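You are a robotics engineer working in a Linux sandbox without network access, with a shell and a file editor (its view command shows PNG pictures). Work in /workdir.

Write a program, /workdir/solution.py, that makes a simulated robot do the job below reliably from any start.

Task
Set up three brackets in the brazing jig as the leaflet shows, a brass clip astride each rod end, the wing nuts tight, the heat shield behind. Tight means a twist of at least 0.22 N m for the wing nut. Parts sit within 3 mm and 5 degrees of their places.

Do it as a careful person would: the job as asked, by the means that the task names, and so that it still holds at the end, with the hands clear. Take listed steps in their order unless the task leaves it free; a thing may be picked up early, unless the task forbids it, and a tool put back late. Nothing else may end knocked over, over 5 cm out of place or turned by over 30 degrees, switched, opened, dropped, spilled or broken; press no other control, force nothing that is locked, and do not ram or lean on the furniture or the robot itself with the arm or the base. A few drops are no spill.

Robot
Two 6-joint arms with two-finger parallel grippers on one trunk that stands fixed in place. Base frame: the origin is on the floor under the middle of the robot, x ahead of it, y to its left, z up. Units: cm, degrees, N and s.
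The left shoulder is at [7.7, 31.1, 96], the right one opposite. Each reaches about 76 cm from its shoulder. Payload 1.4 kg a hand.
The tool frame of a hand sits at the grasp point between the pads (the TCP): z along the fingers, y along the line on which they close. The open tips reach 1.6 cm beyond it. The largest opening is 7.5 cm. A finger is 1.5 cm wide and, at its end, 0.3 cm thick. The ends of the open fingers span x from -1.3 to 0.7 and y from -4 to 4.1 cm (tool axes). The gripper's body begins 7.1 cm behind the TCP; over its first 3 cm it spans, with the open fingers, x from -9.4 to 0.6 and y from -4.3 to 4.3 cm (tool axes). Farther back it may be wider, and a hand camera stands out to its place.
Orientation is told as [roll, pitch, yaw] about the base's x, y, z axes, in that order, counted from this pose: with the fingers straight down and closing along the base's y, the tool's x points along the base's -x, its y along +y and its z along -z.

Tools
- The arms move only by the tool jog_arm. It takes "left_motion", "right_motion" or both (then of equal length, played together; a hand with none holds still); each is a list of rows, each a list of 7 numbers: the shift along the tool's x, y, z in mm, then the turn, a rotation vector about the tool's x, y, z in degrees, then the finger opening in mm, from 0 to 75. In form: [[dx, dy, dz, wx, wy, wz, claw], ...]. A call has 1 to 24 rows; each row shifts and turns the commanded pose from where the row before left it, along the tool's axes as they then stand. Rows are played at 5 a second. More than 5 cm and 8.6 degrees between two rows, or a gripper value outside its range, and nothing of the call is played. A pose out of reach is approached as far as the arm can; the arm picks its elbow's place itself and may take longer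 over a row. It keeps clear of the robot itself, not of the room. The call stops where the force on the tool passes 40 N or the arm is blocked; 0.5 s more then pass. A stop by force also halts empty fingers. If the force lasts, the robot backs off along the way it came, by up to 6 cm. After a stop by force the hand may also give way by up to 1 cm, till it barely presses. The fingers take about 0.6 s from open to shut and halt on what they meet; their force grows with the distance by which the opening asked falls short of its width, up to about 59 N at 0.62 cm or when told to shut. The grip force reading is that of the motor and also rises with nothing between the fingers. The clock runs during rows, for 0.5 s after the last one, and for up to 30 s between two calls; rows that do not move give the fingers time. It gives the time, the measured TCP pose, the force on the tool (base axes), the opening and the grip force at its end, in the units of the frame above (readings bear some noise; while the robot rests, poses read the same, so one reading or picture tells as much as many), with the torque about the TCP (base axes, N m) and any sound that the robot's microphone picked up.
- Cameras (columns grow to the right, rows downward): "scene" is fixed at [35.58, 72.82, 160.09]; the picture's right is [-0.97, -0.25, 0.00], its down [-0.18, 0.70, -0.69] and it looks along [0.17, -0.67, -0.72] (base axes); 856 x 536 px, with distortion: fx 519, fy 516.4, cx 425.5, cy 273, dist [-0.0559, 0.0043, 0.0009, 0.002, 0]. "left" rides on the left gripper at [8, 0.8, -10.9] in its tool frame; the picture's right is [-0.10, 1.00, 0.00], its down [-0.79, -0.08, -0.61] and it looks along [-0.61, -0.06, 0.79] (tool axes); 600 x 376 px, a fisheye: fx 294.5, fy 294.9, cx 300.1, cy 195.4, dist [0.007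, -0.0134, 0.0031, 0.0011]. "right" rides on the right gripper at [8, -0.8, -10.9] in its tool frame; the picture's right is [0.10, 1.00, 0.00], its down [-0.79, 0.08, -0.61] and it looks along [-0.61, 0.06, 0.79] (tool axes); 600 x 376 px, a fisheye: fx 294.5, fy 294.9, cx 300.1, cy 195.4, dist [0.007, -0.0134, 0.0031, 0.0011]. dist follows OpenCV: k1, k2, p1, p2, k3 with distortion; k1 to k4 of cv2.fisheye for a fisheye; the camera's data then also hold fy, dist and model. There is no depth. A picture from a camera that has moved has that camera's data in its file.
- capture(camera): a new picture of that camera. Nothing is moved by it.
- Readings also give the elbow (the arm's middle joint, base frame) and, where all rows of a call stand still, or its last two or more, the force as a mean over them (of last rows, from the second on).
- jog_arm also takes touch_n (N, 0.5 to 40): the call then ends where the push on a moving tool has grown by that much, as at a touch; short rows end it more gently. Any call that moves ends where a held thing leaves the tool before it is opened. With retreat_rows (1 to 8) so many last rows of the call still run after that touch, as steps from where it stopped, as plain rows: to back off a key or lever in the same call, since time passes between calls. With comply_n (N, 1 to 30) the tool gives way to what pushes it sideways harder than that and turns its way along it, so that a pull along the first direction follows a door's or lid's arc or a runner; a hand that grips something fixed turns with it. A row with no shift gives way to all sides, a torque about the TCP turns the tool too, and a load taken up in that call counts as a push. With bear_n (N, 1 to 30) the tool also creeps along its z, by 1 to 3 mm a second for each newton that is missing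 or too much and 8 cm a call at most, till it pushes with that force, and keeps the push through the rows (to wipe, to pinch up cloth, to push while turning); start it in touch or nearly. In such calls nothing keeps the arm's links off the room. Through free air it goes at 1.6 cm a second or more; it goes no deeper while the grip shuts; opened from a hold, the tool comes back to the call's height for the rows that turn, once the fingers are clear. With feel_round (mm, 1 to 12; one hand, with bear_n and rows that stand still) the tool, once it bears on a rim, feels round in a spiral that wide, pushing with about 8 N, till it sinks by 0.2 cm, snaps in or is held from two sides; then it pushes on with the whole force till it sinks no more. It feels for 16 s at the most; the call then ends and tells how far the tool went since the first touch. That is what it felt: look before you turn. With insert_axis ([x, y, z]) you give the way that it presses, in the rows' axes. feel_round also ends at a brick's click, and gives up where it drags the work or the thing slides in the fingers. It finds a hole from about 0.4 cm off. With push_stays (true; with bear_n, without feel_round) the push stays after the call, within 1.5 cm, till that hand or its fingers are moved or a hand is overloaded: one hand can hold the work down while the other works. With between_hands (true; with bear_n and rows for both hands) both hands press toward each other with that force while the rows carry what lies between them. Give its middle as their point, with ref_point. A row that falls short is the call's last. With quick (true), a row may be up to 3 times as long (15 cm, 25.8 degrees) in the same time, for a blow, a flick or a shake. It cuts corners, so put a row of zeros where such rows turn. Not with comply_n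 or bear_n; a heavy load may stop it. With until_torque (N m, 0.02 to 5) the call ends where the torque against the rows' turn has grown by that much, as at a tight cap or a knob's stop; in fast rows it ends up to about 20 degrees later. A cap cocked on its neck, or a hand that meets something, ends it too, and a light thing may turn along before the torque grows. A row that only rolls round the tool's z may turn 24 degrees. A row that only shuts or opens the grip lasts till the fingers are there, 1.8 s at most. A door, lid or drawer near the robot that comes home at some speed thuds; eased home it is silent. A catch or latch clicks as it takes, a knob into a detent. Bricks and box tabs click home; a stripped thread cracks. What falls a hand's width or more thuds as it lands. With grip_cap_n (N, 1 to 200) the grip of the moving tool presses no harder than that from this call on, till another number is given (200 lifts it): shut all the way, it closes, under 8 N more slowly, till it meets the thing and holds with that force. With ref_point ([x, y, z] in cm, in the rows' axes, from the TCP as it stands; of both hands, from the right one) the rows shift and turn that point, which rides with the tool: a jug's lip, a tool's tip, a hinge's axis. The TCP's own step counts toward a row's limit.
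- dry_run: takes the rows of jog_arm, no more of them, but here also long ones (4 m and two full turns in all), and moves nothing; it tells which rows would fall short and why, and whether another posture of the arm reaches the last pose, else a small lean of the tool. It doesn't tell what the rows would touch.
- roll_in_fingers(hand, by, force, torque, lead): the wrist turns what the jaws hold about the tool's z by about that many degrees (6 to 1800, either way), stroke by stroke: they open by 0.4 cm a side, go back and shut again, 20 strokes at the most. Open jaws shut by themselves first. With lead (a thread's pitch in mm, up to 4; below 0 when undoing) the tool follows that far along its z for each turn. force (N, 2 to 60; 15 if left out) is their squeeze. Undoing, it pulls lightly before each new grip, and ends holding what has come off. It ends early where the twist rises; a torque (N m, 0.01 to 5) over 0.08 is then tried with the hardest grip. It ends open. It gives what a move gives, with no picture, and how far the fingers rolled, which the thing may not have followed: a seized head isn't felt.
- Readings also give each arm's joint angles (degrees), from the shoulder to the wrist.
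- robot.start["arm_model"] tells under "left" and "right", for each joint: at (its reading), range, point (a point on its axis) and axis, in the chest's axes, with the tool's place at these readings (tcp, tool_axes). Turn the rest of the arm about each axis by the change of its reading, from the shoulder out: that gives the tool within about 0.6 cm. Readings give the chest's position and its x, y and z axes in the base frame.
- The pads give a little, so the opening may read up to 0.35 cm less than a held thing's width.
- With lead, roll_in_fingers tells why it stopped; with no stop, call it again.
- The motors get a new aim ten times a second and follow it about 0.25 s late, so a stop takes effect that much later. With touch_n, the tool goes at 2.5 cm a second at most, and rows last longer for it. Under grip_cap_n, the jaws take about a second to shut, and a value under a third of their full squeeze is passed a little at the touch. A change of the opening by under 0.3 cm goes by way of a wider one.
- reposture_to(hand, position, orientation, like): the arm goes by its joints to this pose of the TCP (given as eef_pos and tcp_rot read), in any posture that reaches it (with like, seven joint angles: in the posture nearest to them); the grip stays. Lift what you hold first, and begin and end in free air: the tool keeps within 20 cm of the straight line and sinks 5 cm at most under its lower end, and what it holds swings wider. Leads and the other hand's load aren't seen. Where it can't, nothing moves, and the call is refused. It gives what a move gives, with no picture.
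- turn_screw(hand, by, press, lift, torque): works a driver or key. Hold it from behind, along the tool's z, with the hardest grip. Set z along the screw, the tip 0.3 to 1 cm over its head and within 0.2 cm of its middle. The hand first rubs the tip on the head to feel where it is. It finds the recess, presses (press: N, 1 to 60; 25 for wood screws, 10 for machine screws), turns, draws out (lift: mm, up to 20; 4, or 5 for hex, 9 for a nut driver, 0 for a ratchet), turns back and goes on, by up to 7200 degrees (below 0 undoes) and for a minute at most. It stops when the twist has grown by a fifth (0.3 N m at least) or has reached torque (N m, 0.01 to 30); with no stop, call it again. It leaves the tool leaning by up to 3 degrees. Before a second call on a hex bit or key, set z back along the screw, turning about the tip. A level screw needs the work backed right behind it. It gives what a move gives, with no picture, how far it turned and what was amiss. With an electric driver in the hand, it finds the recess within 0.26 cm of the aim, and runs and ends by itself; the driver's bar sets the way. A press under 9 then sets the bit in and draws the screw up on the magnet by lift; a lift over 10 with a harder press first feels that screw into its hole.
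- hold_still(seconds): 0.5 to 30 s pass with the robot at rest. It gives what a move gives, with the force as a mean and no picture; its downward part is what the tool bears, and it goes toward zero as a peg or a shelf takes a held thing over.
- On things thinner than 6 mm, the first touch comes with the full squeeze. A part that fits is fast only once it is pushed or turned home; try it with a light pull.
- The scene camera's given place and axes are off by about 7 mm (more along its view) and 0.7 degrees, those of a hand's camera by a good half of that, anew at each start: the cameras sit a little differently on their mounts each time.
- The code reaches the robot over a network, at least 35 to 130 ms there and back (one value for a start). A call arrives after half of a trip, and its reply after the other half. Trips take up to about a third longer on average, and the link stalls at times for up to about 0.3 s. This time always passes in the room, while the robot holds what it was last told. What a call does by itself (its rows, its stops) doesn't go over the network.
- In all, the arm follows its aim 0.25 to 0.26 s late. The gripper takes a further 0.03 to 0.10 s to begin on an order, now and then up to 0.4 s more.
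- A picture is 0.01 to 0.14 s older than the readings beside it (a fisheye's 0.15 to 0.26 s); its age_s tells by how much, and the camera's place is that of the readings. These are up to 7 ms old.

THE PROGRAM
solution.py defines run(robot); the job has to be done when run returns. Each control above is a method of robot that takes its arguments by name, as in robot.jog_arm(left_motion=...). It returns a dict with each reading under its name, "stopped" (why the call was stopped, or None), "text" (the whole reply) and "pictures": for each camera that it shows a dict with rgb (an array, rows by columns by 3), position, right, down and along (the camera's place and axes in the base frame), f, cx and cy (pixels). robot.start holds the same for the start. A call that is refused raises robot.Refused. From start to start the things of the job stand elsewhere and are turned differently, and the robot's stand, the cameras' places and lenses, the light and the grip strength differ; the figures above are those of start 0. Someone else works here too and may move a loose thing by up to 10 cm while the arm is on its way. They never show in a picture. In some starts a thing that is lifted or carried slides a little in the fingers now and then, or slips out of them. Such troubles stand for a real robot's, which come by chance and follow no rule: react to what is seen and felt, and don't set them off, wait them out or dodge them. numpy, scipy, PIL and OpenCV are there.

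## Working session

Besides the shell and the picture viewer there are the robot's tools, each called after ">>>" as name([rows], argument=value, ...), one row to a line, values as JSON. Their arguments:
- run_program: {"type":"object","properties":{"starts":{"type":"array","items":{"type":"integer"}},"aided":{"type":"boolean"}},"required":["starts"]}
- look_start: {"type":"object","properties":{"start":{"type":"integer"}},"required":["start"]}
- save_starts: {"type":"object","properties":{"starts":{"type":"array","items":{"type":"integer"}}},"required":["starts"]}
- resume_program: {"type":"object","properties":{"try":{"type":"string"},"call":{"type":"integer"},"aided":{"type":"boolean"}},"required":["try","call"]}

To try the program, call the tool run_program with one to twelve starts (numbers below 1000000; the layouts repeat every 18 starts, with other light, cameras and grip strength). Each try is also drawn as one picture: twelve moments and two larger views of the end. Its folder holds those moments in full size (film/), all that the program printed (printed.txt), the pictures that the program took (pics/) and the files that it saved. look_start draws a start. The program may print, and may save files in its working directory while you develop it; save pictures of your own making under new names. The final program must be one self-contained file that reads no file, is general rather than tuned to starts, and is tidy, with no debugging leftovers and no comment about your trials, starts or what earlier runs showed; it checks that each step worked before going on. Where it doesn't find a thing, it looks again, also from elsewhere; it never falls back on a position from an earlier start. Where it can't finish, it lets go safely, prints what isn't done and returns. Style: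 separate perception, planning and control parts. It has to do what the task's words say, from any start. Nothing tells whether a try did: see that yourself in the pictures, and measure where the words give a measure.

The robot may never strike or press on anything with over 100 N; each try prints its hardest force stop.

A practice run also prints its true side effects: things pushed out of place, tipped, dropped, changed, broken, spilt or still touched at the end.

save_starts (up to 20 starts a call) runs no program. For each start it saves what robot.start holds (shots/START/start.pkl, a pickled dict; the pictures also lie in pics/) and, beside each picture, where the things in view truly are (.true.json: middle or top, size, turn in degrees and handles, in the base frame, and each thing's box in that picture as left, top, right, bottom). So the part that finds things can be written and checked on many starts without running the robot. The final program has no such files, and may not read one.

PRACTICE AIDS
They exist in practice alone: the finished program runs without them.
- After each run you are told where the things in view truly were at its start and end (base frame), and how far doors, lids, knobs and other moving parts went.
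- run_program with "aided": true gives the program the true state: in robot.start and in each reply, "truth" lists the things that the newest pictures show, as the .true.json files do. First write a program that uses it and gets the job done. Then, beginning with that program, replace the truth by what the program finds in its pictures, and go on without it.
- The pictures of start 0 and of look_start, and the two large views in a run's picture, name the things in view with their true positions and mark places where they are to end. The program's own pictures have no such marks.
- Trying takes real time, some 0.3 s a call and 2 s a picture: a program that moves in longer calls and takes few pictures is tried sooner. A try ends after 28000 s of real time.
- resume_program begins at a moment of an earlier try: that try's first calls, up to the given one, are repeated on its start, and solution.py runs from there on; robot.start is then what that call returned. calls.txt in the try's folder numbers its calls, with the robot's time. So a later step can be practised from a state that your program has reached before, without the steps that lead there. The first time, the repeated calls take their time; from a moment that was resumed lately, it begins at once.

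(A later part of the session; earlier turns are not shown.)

View /workdir/v/scenes0.png

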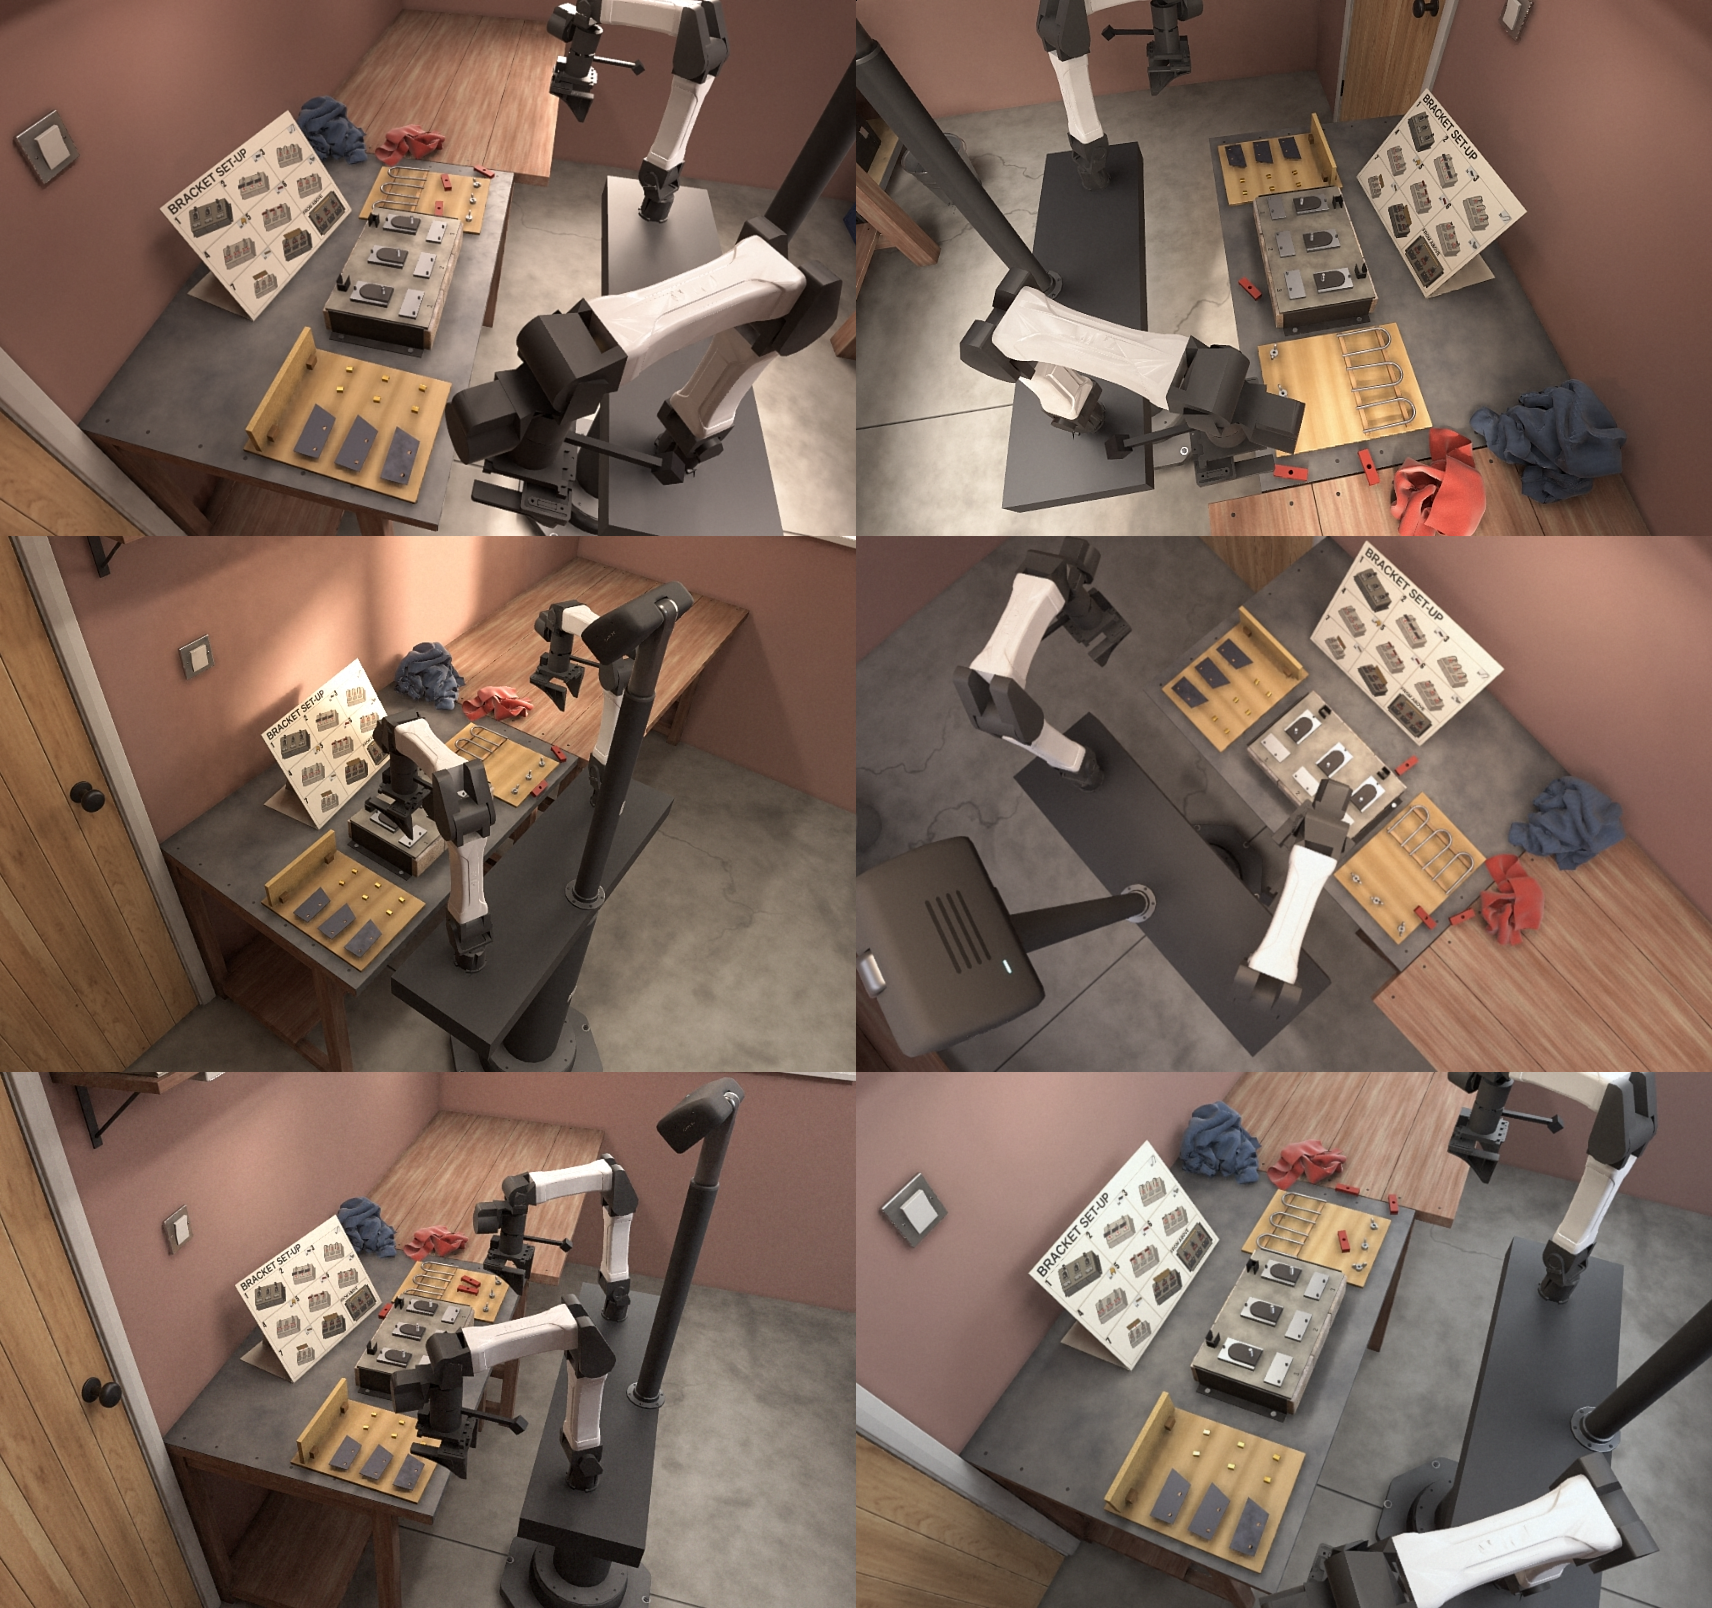

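View /workdir/v/leaf0.png

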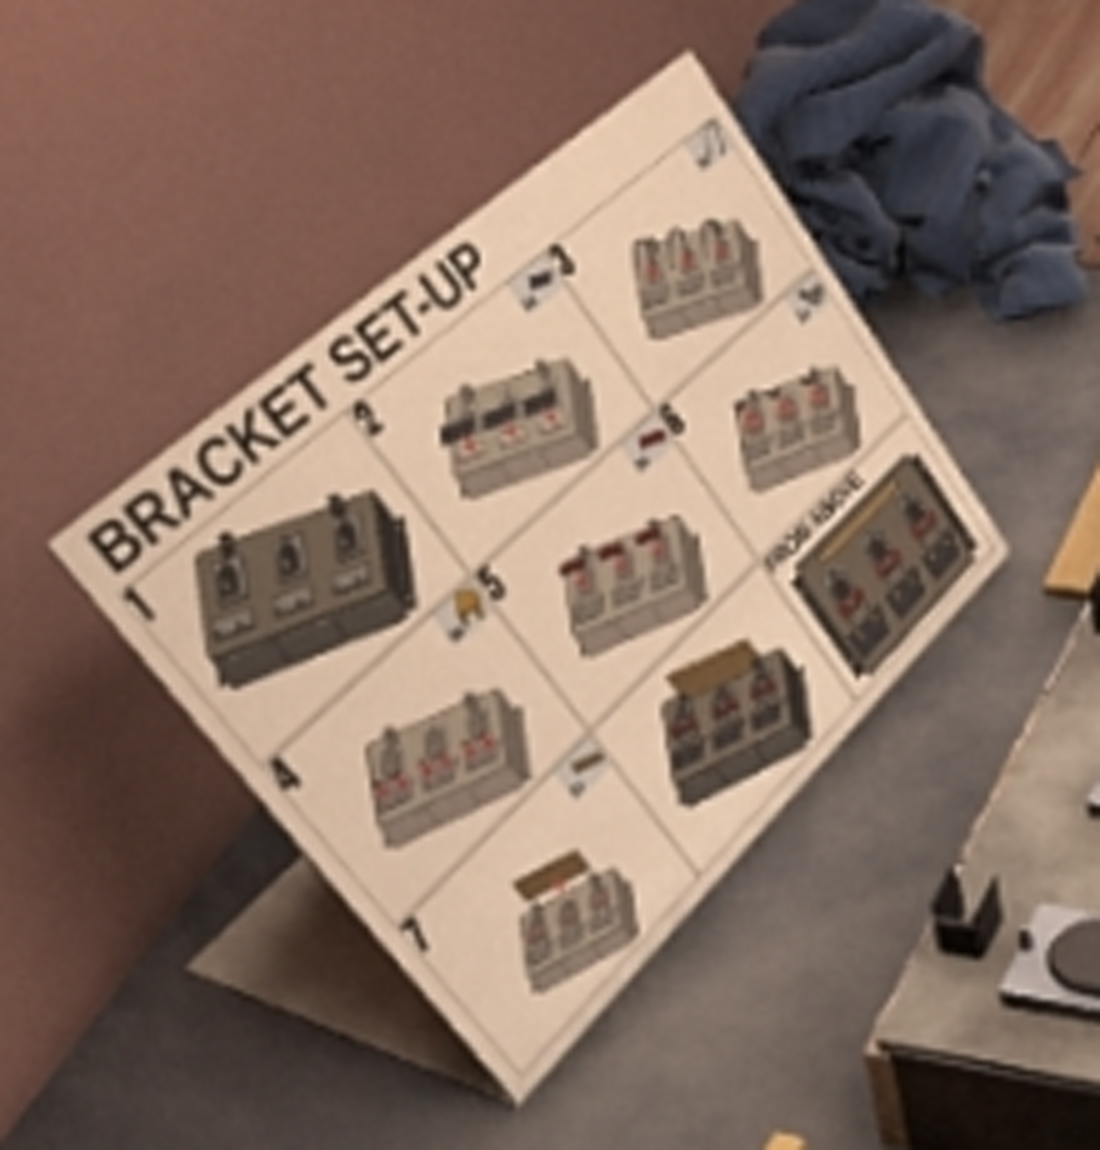

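View /workdir/v/jig0.png

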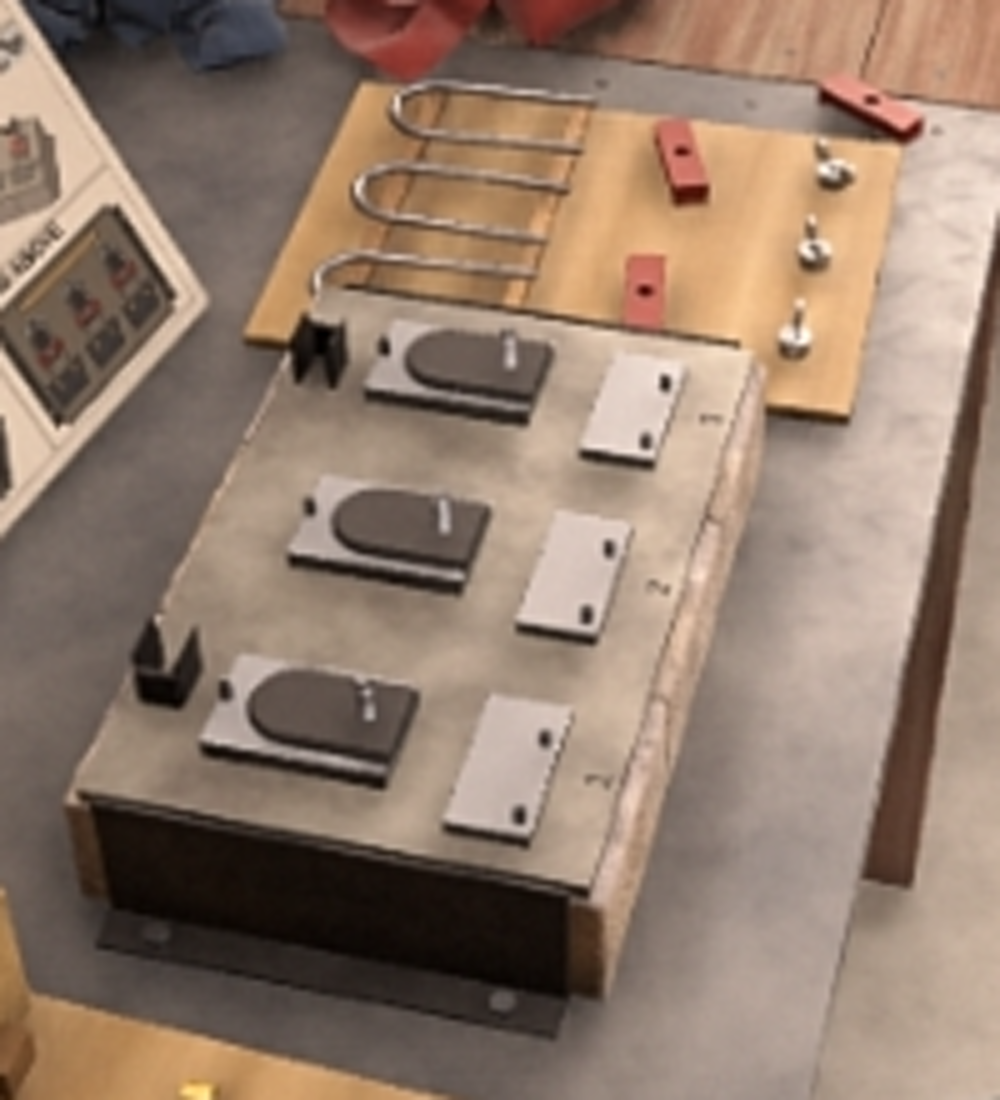

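View /workdir/v/scenes1.png

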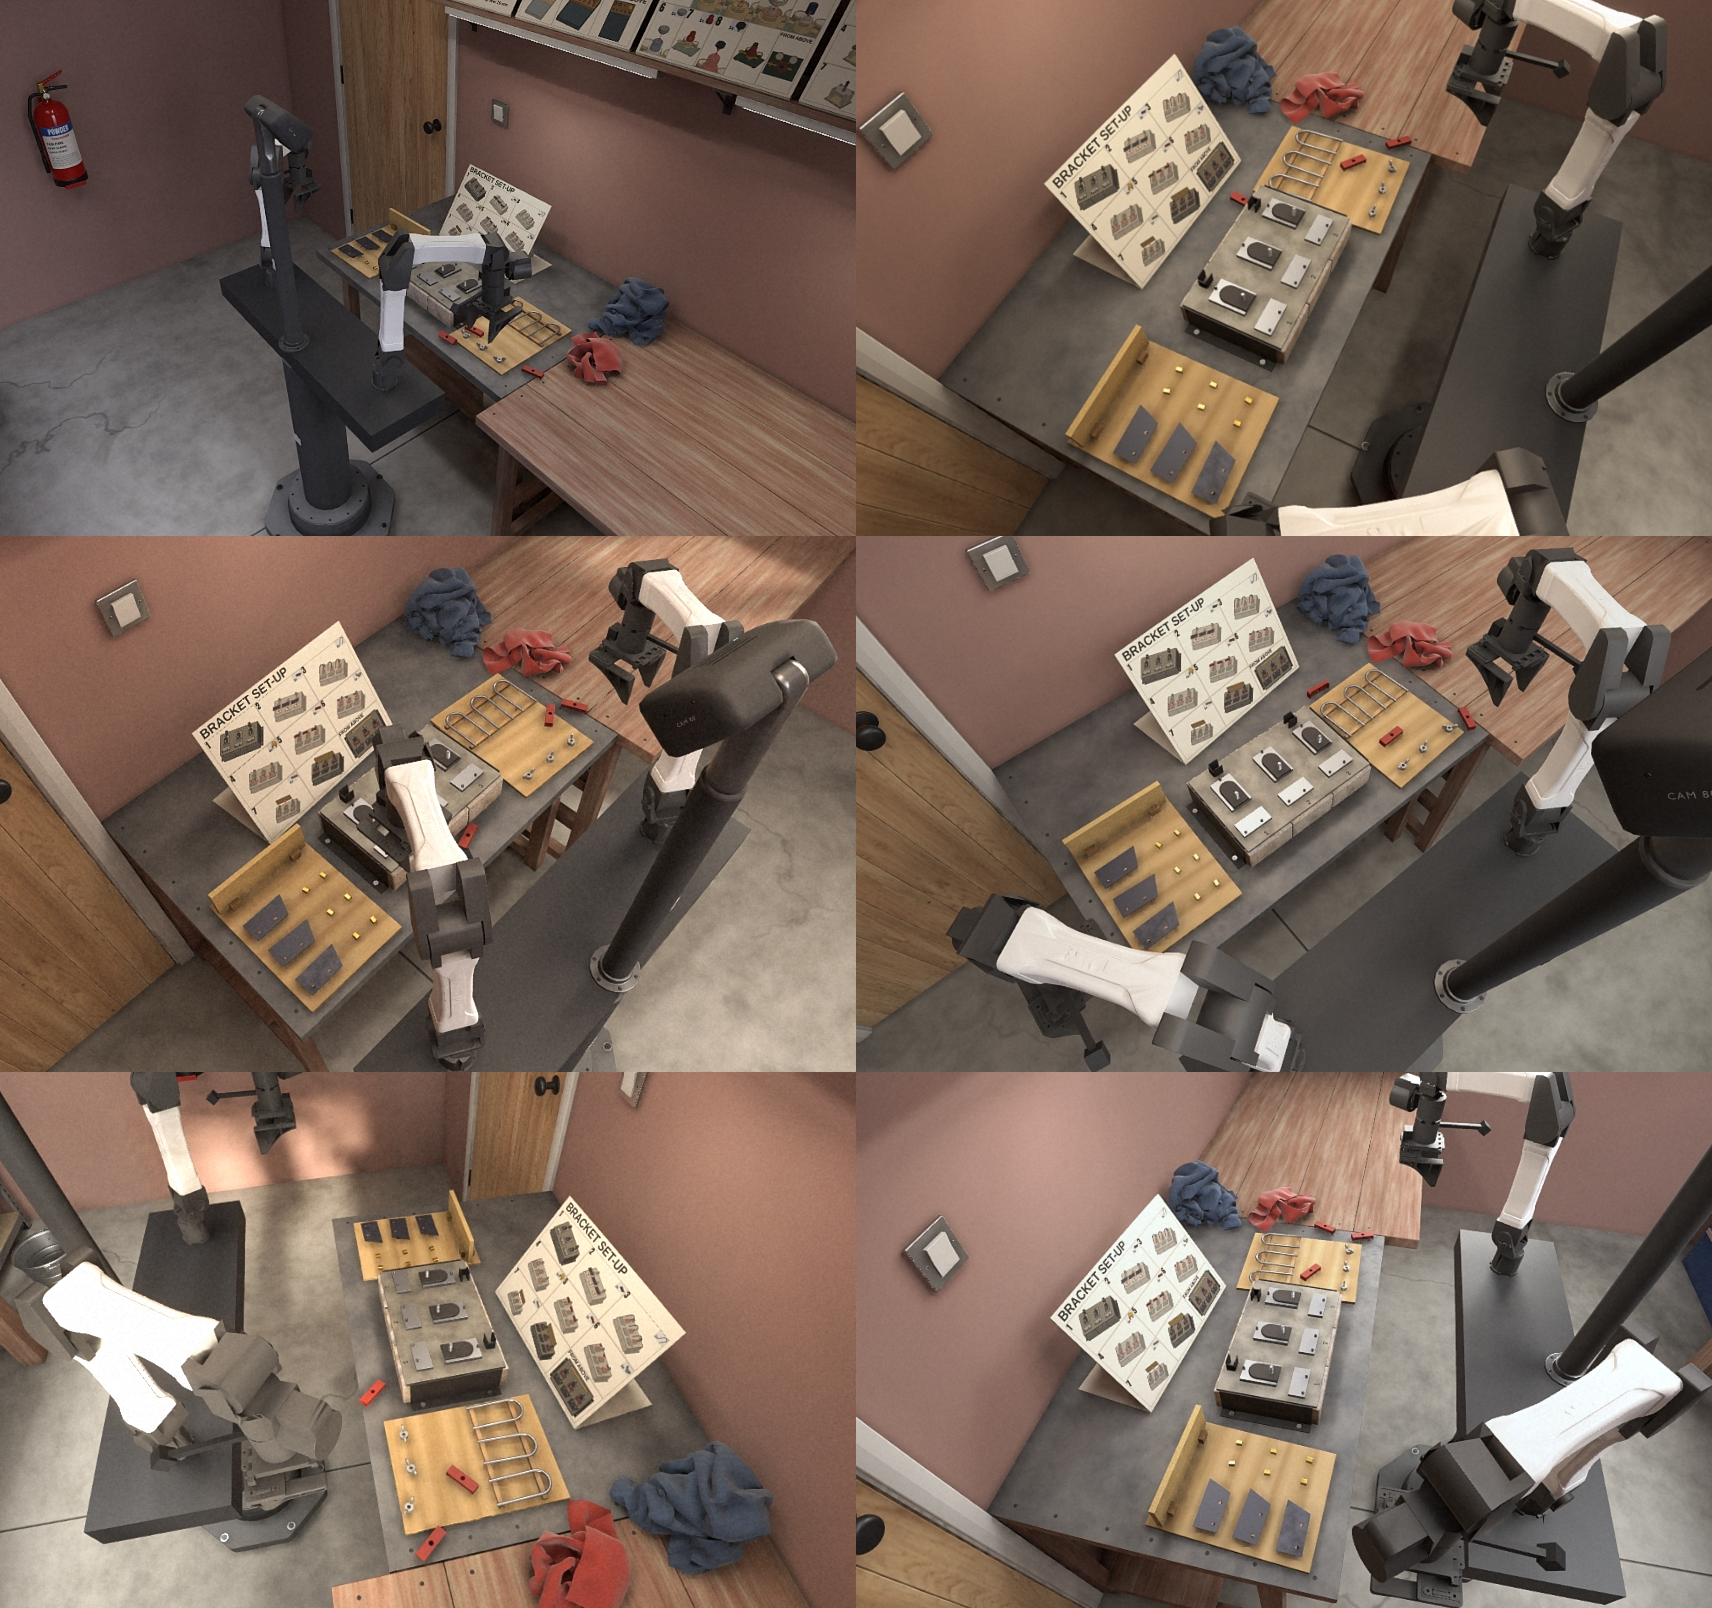

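View /workdir/v/scenes2.png

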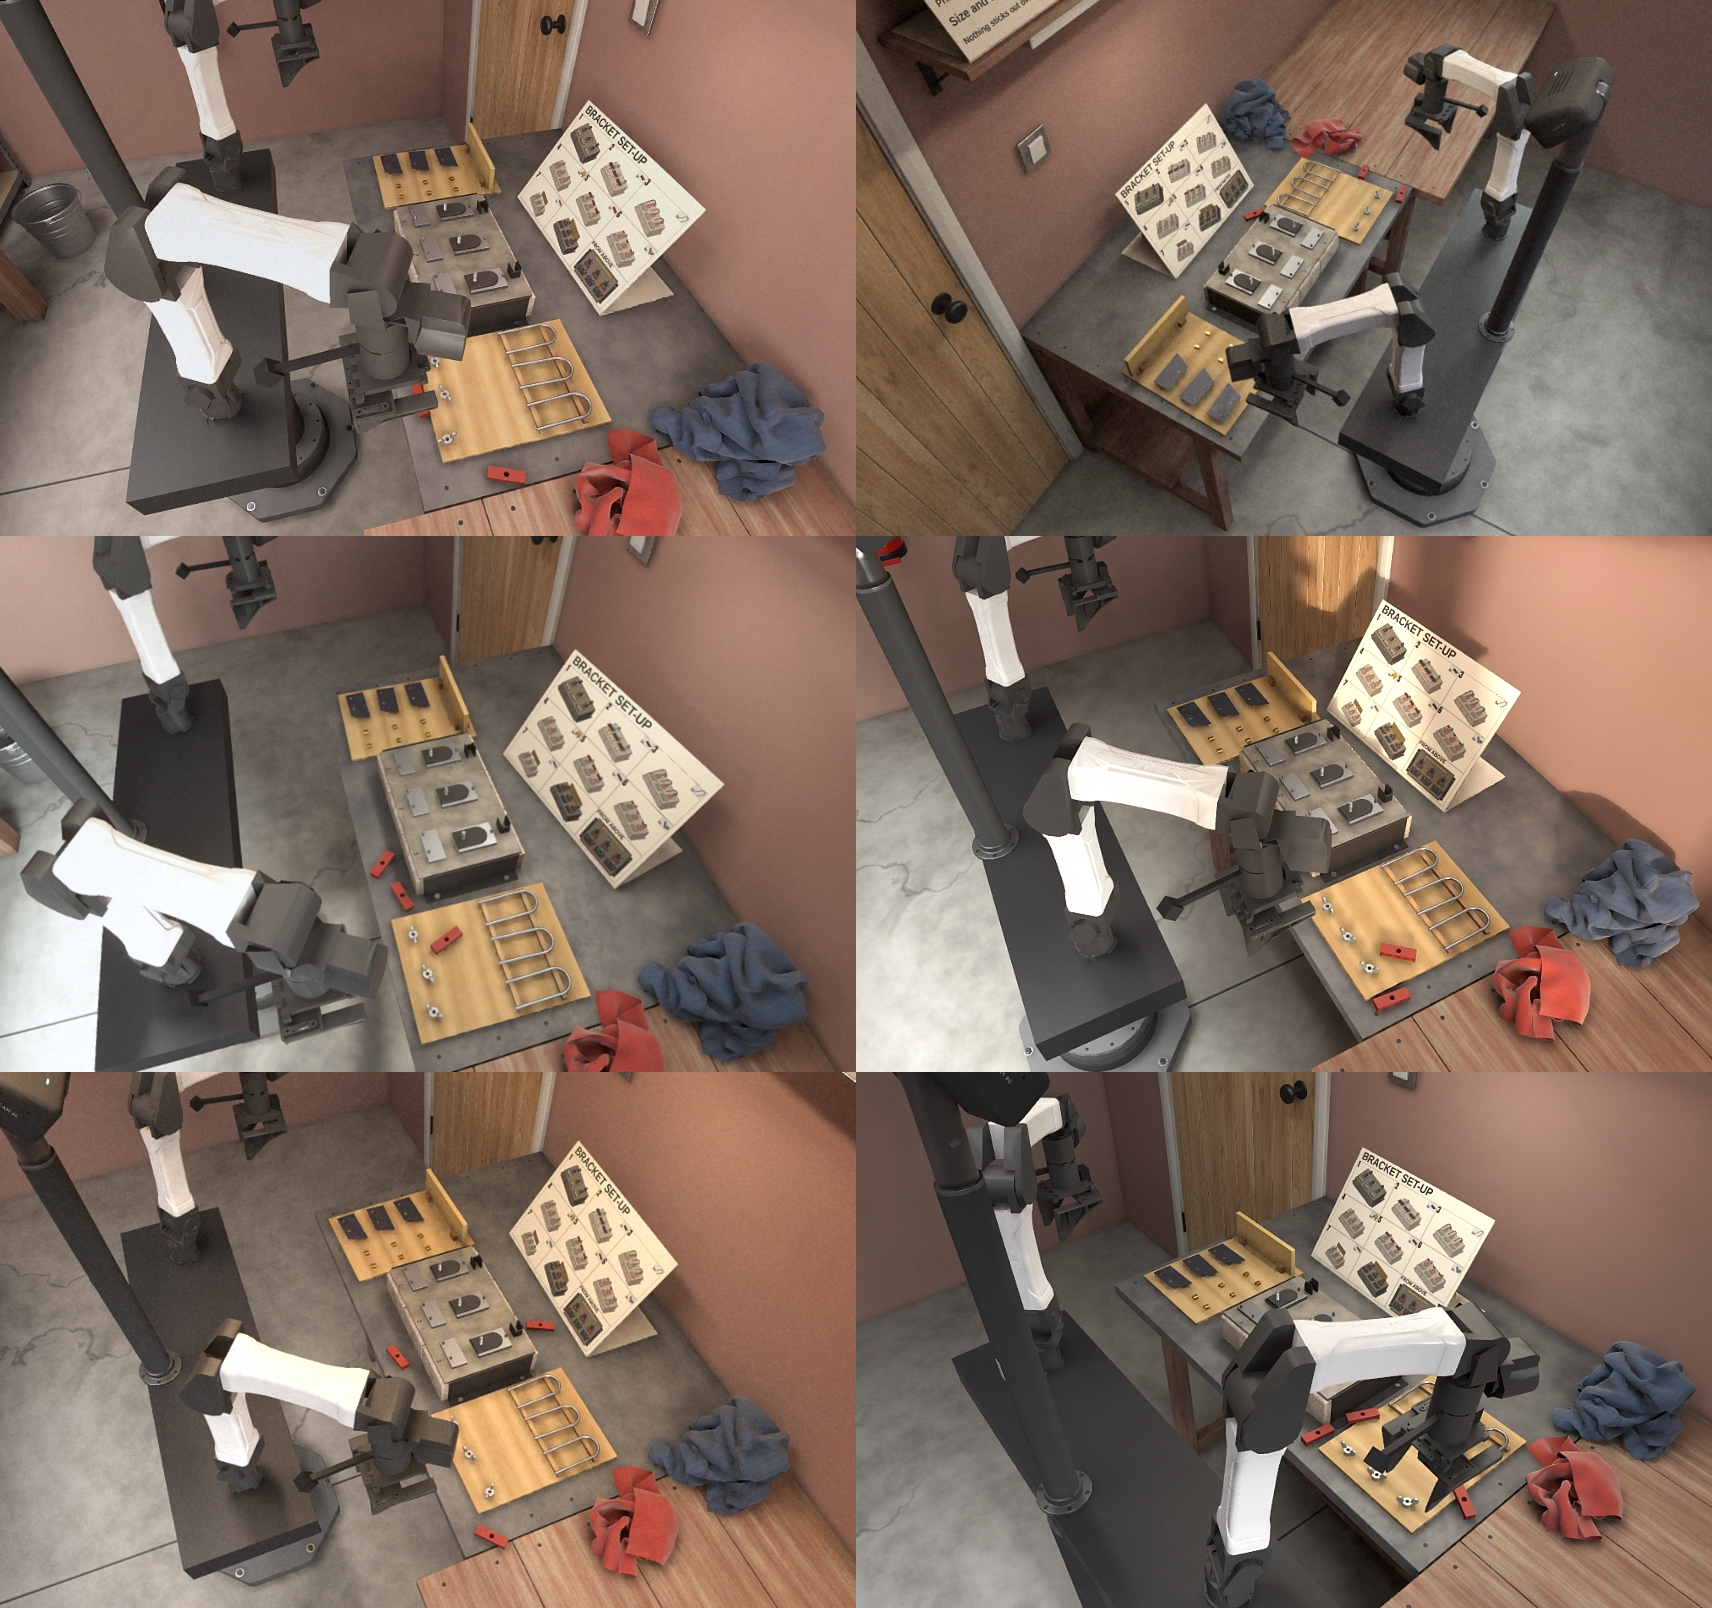

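```bash
cd /workdir; python3 -c "
import json,pickle
for i in range(18):
    T={}
    for c in ['scene','left','right']:
        for e in json.load(open(f'shots/{i}/pics/000_{c}.true.json'))['things']:
            T[(e['name'],tuple(e['centre']))]=e
    d=pickle.load(open(f'shots/{i}/start.pkl','rb'))
    print('==',i,d['left_eef_pos'],d['left_tcp_rot'],d['right_eef_pos'],d['right_tcp_rot'],d['chest position'], 'cam',d['pictures']['scene']['position'],d['pictures']['left']['f'],d['pictures']['left']['rgb'].shape)
    for n in sorted(set(k[0] for k in T)):
        es=[e for k,e in T.items() if k[0]==n]
        if n=='brass clip': es=es[:2]
        print('  ',n,es[0]['size'],' '.join('(%g,%g,%g|%g%s)'%(*e['centre'],e['yaw'],' T%g'%e['tilt'] if e['tilt'] else '') for e in es))
"
```

```text
== 0 [26.47, 45.9, 100.7] [0.3, 0.2, 0.4] [25.8, -46.73, 100.8] [-0.6, 0.2, -0.6] [-0.01, -0.01, 96.01] cam [ 35.58  72.82 160.09] 294.5 (376, 600, 3)
   bent rod [5.4, 11.7, 0.6] (68.8,-29.2,76.2|-87) (69.1,-37.4,76.2|-90) (69.4,-45.6,76.2|-86)
   brass clip [1.0, 1.2, 0.8] (48.7,26.3,75.3|-93) (48.4,21.5,75.3|-100)
   clamp strap [6.4, 2.0, 1.4] (57.2,-31.9,75.6|-80) (58,-44.6,75.6|112) (48.6,-53.5,74.7|149)
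   heat shield [23.0, 1.2, 7.6] (72.9,29.3,78.7|-93)
   sheet offcut [9.8, 4.8, 0.2] (48.7,35.6,75.9|-91) (56.7,35.2,75.9|-96) (64.6,34.8,75.9|-92)
== 1 [23.32, 49.45, 100.45] [0.2, 0.4, 0.5] [28.26, -42.74, 100.66] [-0.3, 0.4, -0.6] [0.01, 0.01, 95.99] cam [ 36.75 -60.8  170.65] 294.5 (376, 600, 3)
   bent rod [5.4, 11.7, 0.6] (62.5,-20.4,76.2|-89) (62.5,-28.6,76.2|-92) (62.5,-36.8,76.2|-88)
   brass clip [1.0, 1.2, 0.8] (42.7,33.8,75.3|-89) (42.8,29.1,75.3|-96)
   clamp strap [6.4, 2.0, 1.4] (39.7,-1.5,74.7|-59) (41.2,-44,74.7|161) (56.2,-45.7,74.7|96)
   heat shield [23.0, 1.2, 7.6] (66.7,38.5,78.7|-89)
   rod board [24.0, 32.0, 1.9] (55.1,-28.6,74.9|-90)
   sheet offcut [9.8, 4.8, 0.2] (42.1,43.1,75.9|-87) (50,43.3,75.9|-92) (58.1,43.5,75.9|-88)
   wing nut [3.9, 1.7, 2.1] (42.4,-19.3,75.9|66) (42.6,-28.6,75.9|-70) (42.6,-36.1,75.9|-50)
== 2 [29.02, 16.37, 100.86] [-0.5, -0.1, -0.5] [26.74, -44.93, 100.73] [-0.3, 0.2, -0.5] [0.01, -0.01, 96.0] cam [-34.5  100.6  207.52] 294.5 (376, 600, 3)
   bent rod [5.4, 11.7, 0.6] (51.2,-29.1,76.2|-89) (51.3,-37.3,76.2|-92) (51.3,-45.5,76.2|-88)
   brass clip [1.0, 1.2, 0.8] (32.1,25,75.3|-89) (32.1,20.2,75.3|-96)
   clamp strap [6.4, 2.0, 1.4] (26.7,-35.3,75.1|-91 T29) (30.2,-52.8,74.7|-33) (64.5,-31.9,74.7|-54)
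   heat shield [23.0, 1.2, 7.6] (56,29.4,78.7|-89)
   sheet offcut [9.8, 4.8, 0.2] (31.5,34.2,75.9|-87) (39.5,34.3,75.9|-92) (47.5,34.4,75.9|-88)
== 3 [26.46, 45.44, 100.72] [0.6, 0.1, 0.6] [28.97, -16.68, 100.87] [0.3, -0.2, 0.5] [0.0, 0.01, 96.0] cam [ 25.41 -15.76 193.64] 294.5 (376, 600, 3)
   bent rod [5.4, 11.7, 0.6] (57.5,-30.4,76.2|-89) (57.5,-38.6,76.2|-92) (57.5,-46.8,76.2|-89)
   brass clip [1.0, 1.2, 0.8] (39,24.6,75.3|-90) (39.1,19.8,75.3|-97)
   clamp strap [6.4, 2.0, 1.4] (51,-56.6,74.7|161) (67.9,-18.8,74.7|-6) (43.8,-50.2,75.3|90 T7)
   heat shield [23.0, 1.2, 7.6] (63,29,78.7|-90)
   sheet offcut [9.8, 4.8, 0.2] (38.5,33.9,75.9|-88) (46.5,34,75.9|-93) (54.5,34.1,75.9|-89)
== 4 [27.11, 44.29, 100.67] [0.3, 0.4, 0.5] [29.37, -15.94, 100.88] [0.5, -0.2, 0.6] [0.01, 0.0, 96.0] cam [  8.38 128.45 199.51] 294.5 (376, 600, 3)
   bent rod [5.4, 11.7, 0.6] (62.4,-34.8,76.2|-90) (62.3,-43,76.2|-93) (62.2,-51.2,76.2|-89)
   brass clip [1.0, 1.2, 0.8] (43.3,21.8,75.3|-93) (43,17,75.3|-100)
   clamp strap [6.4, 2.0, 1.4] (70.7,-25.9,74.7|86) (50.1,-42.8,75.6|-4) (50.6,-47.7,75.6|157)
   heat shield [23.0, 1.2, 7.6] (67.5,24.6,78.7|-93)
   sheet offcut [9.8, 4.8, 0.2] (43.3,31.1,75.9|-91) (51.3,30.6,75.9|-96) (59.3,30.2,75.9|-92)
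== 5 [25.55, 47.02, 100.75] [0.4, 0.1, 0.5] [26.65, -45.51, 100.78] [-0.3, 0.4, -0.5] [-0.01, -0.01, 96.0] cam [ 32.5   56.29 176.32] 294.5 (376, 600, 3)
   bent rod [5.4, 11.7, 0.6] (68.8,-29.7,76.2|-90) (68.6,-37.9,76.2|-93) (68.5,-46.1,76.2|-90)
   brass clip [1.0, 1.2, 0.8] (48.9,26.6,75.3|-89) (48.9,21.8,75.3|-96)
   clamp strap [6.4, 2.0, 1.4] (46.2,-55.5,74.7|110) (59.2,-56.5,74.7|0) (54.2,-37.1,75.6|119)
   heat shield [23.0, 1.2, 7.6] (72.8,31,78.7|-89)
   sheet offcut [9.8, 4.8, 0.2] (48.3,35.9,75.9|-87) (56.3,36,75.9|-92) (64.3,36,75.9|-88)
== 6 [23.3, 49.09, 100.66] [0.4, 0.1, 0.7] [28.23, -42.71, 100.76] [-0.2, 0.4, -0.4] [-0.01, 0.0, 96.0] cam [ -71.09 -142.91  217.17] 294.5 (376, 600, 3)
   bent rod [5.4, 11.7, 0.6] (64.4,-19.2,76.2|-88) (64.5,-27.4,76.2|-91) (64.7,-35.6,76.2|-88)
   brass clip [1.0, 1.2, 0.8] (44.2,33.7,75.3|-87) (44.4,28.9,75.3|-94)
   clamp strap [6.4, 2.0, 1.4] (48.2,-20.1,75.6|99) (39.7,-17,75.1|98 T33) (49.4,-44.8,74.7|-73)
   heat shield [23.0, 1.2, 7.6] (68,39,78.7|-87)
   sheet board [24.0, 32.0, 2.9] (55,38.4,75.4|-87)
   sheet offcut [9.8, 4.8, 0.2] (43.3,43,75.9|-85) (51.3,43.4,75.9|-90) (59.3,43.7,75.9|-86)
   wing nut [3.9, 1.7, 2.1] (44.5,-20.2,75.9|-89) (44.7,-27.7,75.9|-69) (44.8,-35.2,75.9|-49)
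== 7 [25.67, 46.31, 100.75] [0.1, 0.7, 0.5] [26.24, -45.85, 100.75] [-0.2, 0.5, -0.4] [0.01, 0.01, 96.02] cam [ 27.36  49.47 176.76] 294.5 (376, 600, 3)
   bent rod [5.4, 11.7, 0.6] (61.5,-29.2,76.2|-87) (61.9,-37.4,76.2|-90) (62.2,-45.6,76.2|-86)
   brass clip [1.0, 1.2, 0.8] (46.7,26.1,75.3|-89) (46.8,21.3,75.3|-96)
   clamp strap [6.4, 2.0, 1.4] (70.5,-21.2,74.7|172) (43.9,-55.5,74.7|-134) (51.5,-43.2,75.6|-127)
   heat shield [23.0, 1.2, 7.6] (70.6,30.9,78.7|-89)
   sheet offcut [9.8, 4.8, 0.2] (46,35.4,75.9|-87) (53.9,35.6,75.9|-92) (61.9,35.8,75.9|-88)
== 8 [30.22, 13.81, 100.97] [-0.2, 0.5, -0.5] [24.92, -46.93, 100.63] [-0.4, 0.3, -0.6] [0.0, 0.0, 95.99] cam [-11.2   54.82 200.13] 294.5 (376, 600, 3)
   bent rod [5.4, 11.7, 0.6] (57.3,-30.9,76.2|-93) (56.7,-39.1,76.2|-96) (56.2,-47.3,76.2|-92)
   brass clip [1.0, 1.2, 0.8] (37.1,24.3,75.3|-90) (37.1,19.5,75.3|-97)
   clamp strap [6.4, 2.0, 1.4] (45.3,-48.4,75.6|123) (36.8,-8.6,74.7|-72) (43.1,-55.8,74.7|-158)
   heat shield [23.0, 1.2, 7.6] (61,28.6,78.7|-90)
   sheet offcut [9.8, 4.8, 0.2] (36.5,33.6,75.9|-88) (44.5,33.6,75.9|-93) (52.5,33.7,75.9|-89)
== 9 [25.55, 46.77, 100.71] [0.1, 0.3, 0.7] [26.33, -45.31, 100.76] [-0.4, 0.4, -0.6] [0.0, -0.01, 96.0] cam [  2.24  32.89 176.21] 294.5 (376, 600, 3)
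   bent rod [5.4, 11.7, 0.6] (56.3,-29.5,76.2|-86) (56.8,-37.7,76.2|-89) (57.3,-45.9,76.2|-85)
   brass clip [1.0, 1.2, 0.8] (40.7,24.3,75.3|-91) (40.6,19.5,75.3|-98)
   clamp strap [6.4, 2.0, 1.4] (36.7,-54.9,74.7|-25) (44.4,-35.4,75.6|-88) (67.4,-32.2,75|-93 T90)
   heat shield [23.0, 1.2, 7.6] (64.8,28.1,78.7|-91)
   sheet offcut [9.8, 4.8, 0.2] (40.4,33.6,75.9|-89) (48.3,33.5,75.9|-94) (56.4,33.4,75.9|-90)
== 10 [25.92, 45.77, 100.68] [0.3, 0.2, 0.7] [25.92, -46.06, 100.72] [-0.4, 0.0, -0.6] [0.01, -0.0, 96.0] cam [ 41.49 -78.13 165.61] 294.5 (376, 600, 3)
   bent rod [5.4, 11.7, 0.6] (67.5,-30.4,76.2|-89) (67.5,-38.6,76.2|-92) (67.5,-46.8,76.2|-88)
   brass clip [1.0, 1.2, 0.8] (50.9,24.3,75.3|-91) (50.9,19.5,75.3|-98)
   clamp strap [6.4, 2.0, 1.4] (43,-19.1,74.7|42) (48.3,-53.2,75.2|38 T10) (56.8,-42.9,75.6|128)
   heat shield [23.0, 1.2, 7.6] (75,28.2,78.7|-91)
   rod board [24.0, 32.0, 1.9] (60.1,-38.6,74.9|-90)
   sheet offcut [9.8, 4.8, 0.2] (50.6,33.6,75.9|-89) (58.5,33.5,75.9|-94) (66.6,33.4,75.9|-90)
   wing nut [3.9, 1.7, 2.1] (47.6,-31.1,75.9|-90) (47.6,-38.6,75.9|-70) (45.7,-46.1,75.9|-130)
== 11 [25.09, 47.55, 100.75] [0.5, -0.1, 0.6] [26.93, -44.69, 100.51] [-0.4, 0.3, -0.6] [0.01, 0.02, 95.99] cam [ 40.13  68.32 166.37] 294.5 (376, 600, 3)
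   bent rod [5.4, 11.7, 0.6] (64.1,-23.9,76.2|-87) (64.4,-32.1,76.2|-90) (64.7,-40.3,76.2|-87)
   brass clip [1.0, 1.2, 0.8] (44.8,30.4,75.3|-93) (44.5,25.6,75.3|-100)
   clamp strap [6.4, 2.0, 1.4] (54,-29.1,75.6|-121) (41.8,-48.9,74.7|22) (53.3,-50.6,74.7|158)
   heat shield [23.0, 1.2, 7.6] (68.9,33.2,78.7|-93)
   sheet offcut [9.8, 4.8, 0.2] (44.8,39.7,75.9|-91) (52.8,39.2,75.9|-96) (60.8,38.8,75.9|-92)
== 12 [23.55, 48.87, 102.92] [0.3, -0.1, 0.5] [28.17, -42.98, 100.63] [-0.3, 0.3, -0.5] [0.0, 0.0, 96.02] cam [ 30.02 -75.02 160.39] 294.5 (376, 600, 3)
   bent rod [5.4, 11.7, 0.6] (63.6,-24.3,76.2|-90) (63.5,-32.5,76.2|-93) (63.5,-40.7,76.2|-89)
   brass clip [1.0, 1.2, 0.8] (48.4,32,75.3|-92) (48.2,27.2,75.3|-99)
   clamp strap [6.4, 2.0, 1.4] (40.7,-13.5,74.7|-73) (49.9,-49.1,74.7|157) (39.2,-32,75.1|-91 T30)
   heat shield [23.0, 1.2, 7.6] (72.5,35.3,78.7|-92)
   sheet offcut [9.8, 4.8, 0.2] (48.2,41.3,75.9|-90) (56.2,41,75.9|-95) (64.2,40.7,75.9|-91)
   wing nut [3.9, 1.7, 2.1] (43.8,-24.8,75.9|-91) (43.7,-32.3,75.9|-71)
== 13 [22.44, 49.57, 100.66] [0.3, 0.3, 0.5] [28.66, -41.78, 100.68] [-0.2, 0.7, -0.5] [-0.01, -0.02, 96.01] cam [ -5.43 105.99 226.  ] 294.5 (376, 600, 3)
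   bent rod [5.4, 11.7, 0.6] (62.5,-20.4,76.2|-89) (62.5,-28.6,76.2|-92) (62.5,-36.8,76.2|-88)
   brass clip [1.0, 1.2, 0.8] (45.2,36.2,75.3|-93) (45,31.4,75.3|-100)
   clamp strap [6.4, 2.0, 1.4] (71.3,-11.7,74.7|57) (50.9,-43.7,75.2|-80 T8) (36.8,-40.9,74.7|100)
   heat shield [23.0, 1.2, 7.6] (69.3,39.3,78.7|-93)
   sheet offcut [9.8, 4.8, 0.2] (45.1,45.5,75.9|-91) (53.1,45.2,75.9|-96) (61.1,44.8,75.9|-92)
   wing nut [3.9, 1.7, 2.1] (42.6,-21.1,75.9|-90)
== 14 [25.56, 46.27, 100.69] [0.3, 0.1, 0.6] [26.44, -45.84, 100.75] [-0.3, 0.3, -0.5] [-0.0, -0.01, 96.0] cam [ 39.65 -67.61 170.03] 294.5 (376, 600, 3)
   bent rod [5.4, 11.7, 0.6] (66,-31,76.2|-90) (65.8,-39.2,76.2|-93) (65.6,-47.4,76.2|-90)
   brass clip [1.0, 1.2, 0.8] (48.8,24.2,75.3|-92) (48.7,19.4,75.3|-99)
   clamp strap [6.4, 2.0, 1.4] (44.1,-14,74.7|-138) (46.2,-22.4,74.7|105) (52,-34.1,75.6|-159)
   heat shield [23.0, 1.2, 7.6] (73,27.6,78.7|-92)
   sheet offcut [9.8, 4.8, 0.2] (48.7,33.5,75.9|-90) (56.7,33.2,75.9|-95) (64.7,33,75.9|-91)
== 15 [26.51, 45.36, 100.7] [0.5, 0.1, 0.6] [25.62, -46.94, 100.93] [-0.4, 0.1, -0.5] [-0.01, 0.01, 96.01] cam [  6.24 -98.84 185.69] 294.5 (376, 600, 3)
   bent rod [5.4, 11.7, 0.6] (67.5,-35.4,76.2|-89) (67.5,-43.6,76.2|-92) (67.5,-51.8,76.2|-88)
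   brass clip [1.0, 1.2, 0.8] (47.2,18.7,75.3|-89) (47.3,13.9,75.3|-96)
   clamp strap [6.4, 2.0, 1.4] (48.2,-57.6,74.7|-6) (54,-50.7,75.6|139) (45.5,-24.9,74.7|-151)
   heat shield [23.0, 1.2, 7.6] (71.1,23.3,78.7|-89)
   sheet offcut [9.8, 4.8, 0.2] (46.5,28,75.9|-87) (54.5,28.1,75.9|-92) (62.5,28.3,75.9|-88)
== 16 [26.6, 45.3, 100.85] [0.1, 0.7, 0.5] [25.51, -47.16, 100.75] [-0.5, 0.1, -0.4] [-0.01, -0.01, 96.02] cam [ 18.39 -87.54 199.69] 294.5 (376, 600, 3)
   bent rod [5.4, 11.7, 0.6] (68.9,-28.9,76.2|-88) (69,-37.1,76.2|-91) (69.1,-45.3,76.2|-88)
   brass clip [1.0, 1.2, 0.8] (48.1,24,75.3|-88) (48.3,19.2,75.3|-95)
   clamp strap [6.4, 2.0, 1.4] (44.2,-8.7,74.7|-77) (78.6,-12.9,74.7|-27) (46.2,-54.6,74.7|-49)
   heat shield [23.0, 1.2, 7.6] (72,28.9,78.7|-88)
   sheet offcut [9.8, 4.8, 0.2] (47.3,33.3,75.9|-86) (55.3,33.5,75.9|-91) (63.3,33.8,75.9|-87)
== 17 [20.85, 51.15, 100.77] [0.3, 0.2, 0.7] [29.58, -40.01, 100.61] [-0.3, 0.7, -0.5] [0.01, 0.01, 96.0] cam [-18.3  -72.8  175.09] 294.5 (376, 600, 3)
   bent rod [5.4, 11.7, 0.6] (62.5,-15.4,76.2|-89) (62.5,-23.6,76.2|-92) (62.5,-31.8,76.2|-88)
   brass clip [1.0, 1.2, 0.8] (46.9,41.4,75.3|-91) (46.8,36.6,75.3|-98)
   clamp strap [6.4, 2.0, 1.4] (41.3,-9.1,74.7|-8) (50.8,-11.5,75.5|155 T2) (50.7,-36.9,75.2|64 T9)
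   heat shield [23.0, 1.2, 7.6] (71,45.3,78.7|-91)
   sheet offcut [9.8, 4.8, 0.2] (46.5,50.7,75.9|-89) (54.5,50.6,75.9|-94) (62.5,50.5,75.9|-90)
```

```bash
cd /workdir; cat > solution.py <<'EOF'
import numpy as np, pickle, cv2
from scipy.spatial.transform import Rotation as Rot
R0=np.diag([-1.,1,-1])
def Rrpy(r): return Rot.from_euler('xyz',r,degrees=True).as_matrix()@R0
LOG=[]
def run(robot):
    st=robot.start
    cmd={h:[np.array(st[h+'_eef_pos']),Rrpy(st[h+'_tcp_rot'])] for h in('left','right')}
    def go(h,p,rpy,w=75):
        p=np.array(p,float);R=Rrpy(rpy)
        p0,Rc=cmd[h]
        rv=Rot.from_matrix(Rc.T@R).as_rotvec(degrees=True)
        n=int(max(1,np.ceil(np.linalg.norm(p-p0)/3),np.ceil(np.linalg.norm(rv)/7)))
        rows=[];Rk=Rc
        for i in range(n):
            rows.append(list(Rk.T@(p-p0)/n*10)+list(rv/n)+[w]);Rk=Rk@Rot.from_rotvec(rv/n,degrees=True).as_matrix()
        rows.append([0]*6+[w])
        r=robot.jog_arm(**{h+'_motion':[[float(x) for x in q] for q in rows]})
        cmd[h]=[p,R]
        print('go',h,p,rpy,'->',r[h+'_eef_pos'],r[h+'_tcp_rot'],r[h+'_wrist_force'],r['stopped'],r['clock'],list(r.get('pictures',{})))
        return r
    def cap(h,name):
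        r=robot.capture(camera=h)
        LOG.append((name,r))
        return r
    r=go('left',[45,30,97],[0,0,0]);print(r['text']);print(r.keys())
    r=cap('left','a');print(r['text']);print(r.keys())
    go('left',[52,30,90],[0,0,0]);cap('left','b')
    go('left',[48,34,80],[0,0,0]);cap('left','c')
    go('left',[50,24,79],[0,0,0]);cap('left','d')
    go('left',[60,30,92],[0,0,0]);cap('left','e')
    go('left',[56,8,100],[0,0,0]);cap('left','f')
    go('left',[56,8,90],[0,0,0]);cap('left','g')
    go('left',[66,8,90],[0,0,0]);cap('left','h')
    go('left',[70,12,105],[0,-40,0]);cap('left','i')
    go('left',[70,0,105],[0,-40,0]);cap('left','j')
    go('left',[45,35,100],[0,0,0])
    go('right',[50,-38,95],[0,0,0]);cap('right','k')
    go('right',[48,-38,80],[0,0,0]);cap('right','l')
    go('right',[66,-38,82],[0,0,0]);cap('right','m')
    go('right',[58,-10,100],[0,0,0]);cap('right','n')
    go('right',[70,-10,105],[0,-40,0]);cap('right','o')
    go('right',[45,-35,100],[0,0,0])
    pickle.dump(LOG,open('log.pkl','wb'))
EOF
python3 - <<'EOF'
import pickle,numpy as np,cv2
# rough positions of jig and leaflet from the scene picture of start 0
d=pickle.load(open('/workdir/shots/0/start.pkl','rb'));p=d['pictures']['scene']
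K=np.array([[p['f'],0,p['cx']],[0,p['fy'],p['cy']],[0,0,1]]);R=np.array([p['right'],p['down'],p['along']]).T
def back(u,v,z):
    x=cv2.undistortPoints(np.array([[[u,v]]],float),K,p['dist'])[0,0];r=R@np.array([*x,1]);return p['position']+r*(z-p['position'][2])/r[2]
print('leaf',back(253,321,74),back(351,210,74))
print('jig foot',back(329,339,74),back(421,357,74))
for z in(80,82,84):print(z,back(325,309,z),back(428,328,z),back(461,220,z),back(376,208,z))
EOF
```

```text
leaf [88.40481398 15.44919421 74.        ] [ 81.04761256 -24.99776434  74.        ]
jig foot [70.85826974 15.76256858 74.        ] [51.38640858 15.30248694 74.        ]
80 [71.9958206 12.9065171 80.       ] [50.71061638 12.37606138 80.        ] [ 51.14931186 -21.14277255  80.        ] [ 72.20398138 -20.42563048  80.        ]
82 [71.08644812 14.402671   82.        ] [50.33277604 13.88546177 82.        ] [ 50.76051646 -18.79634297  82.        ] [ 71.28941074 -18.0971093   82.        ]
84 [70.17707565 15.89882489 84.        ] [49.9549357  15.39486216 84.        ] [ 50.37172105 -16.44991339  84.        ] [ 70.37484009 -15.76858813  84.        ]
```

```bash
cd /workdir; sed -i 's/\[70,12,105\]/[76,10,98]/; s/\[70,0,105\]/[74,0,98]/; s/\[70,-10,105\]/[73,-16,98]/; s/\[50,24,79\]/[50,24,80]/' solution.py
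```

```text
(no output)
```

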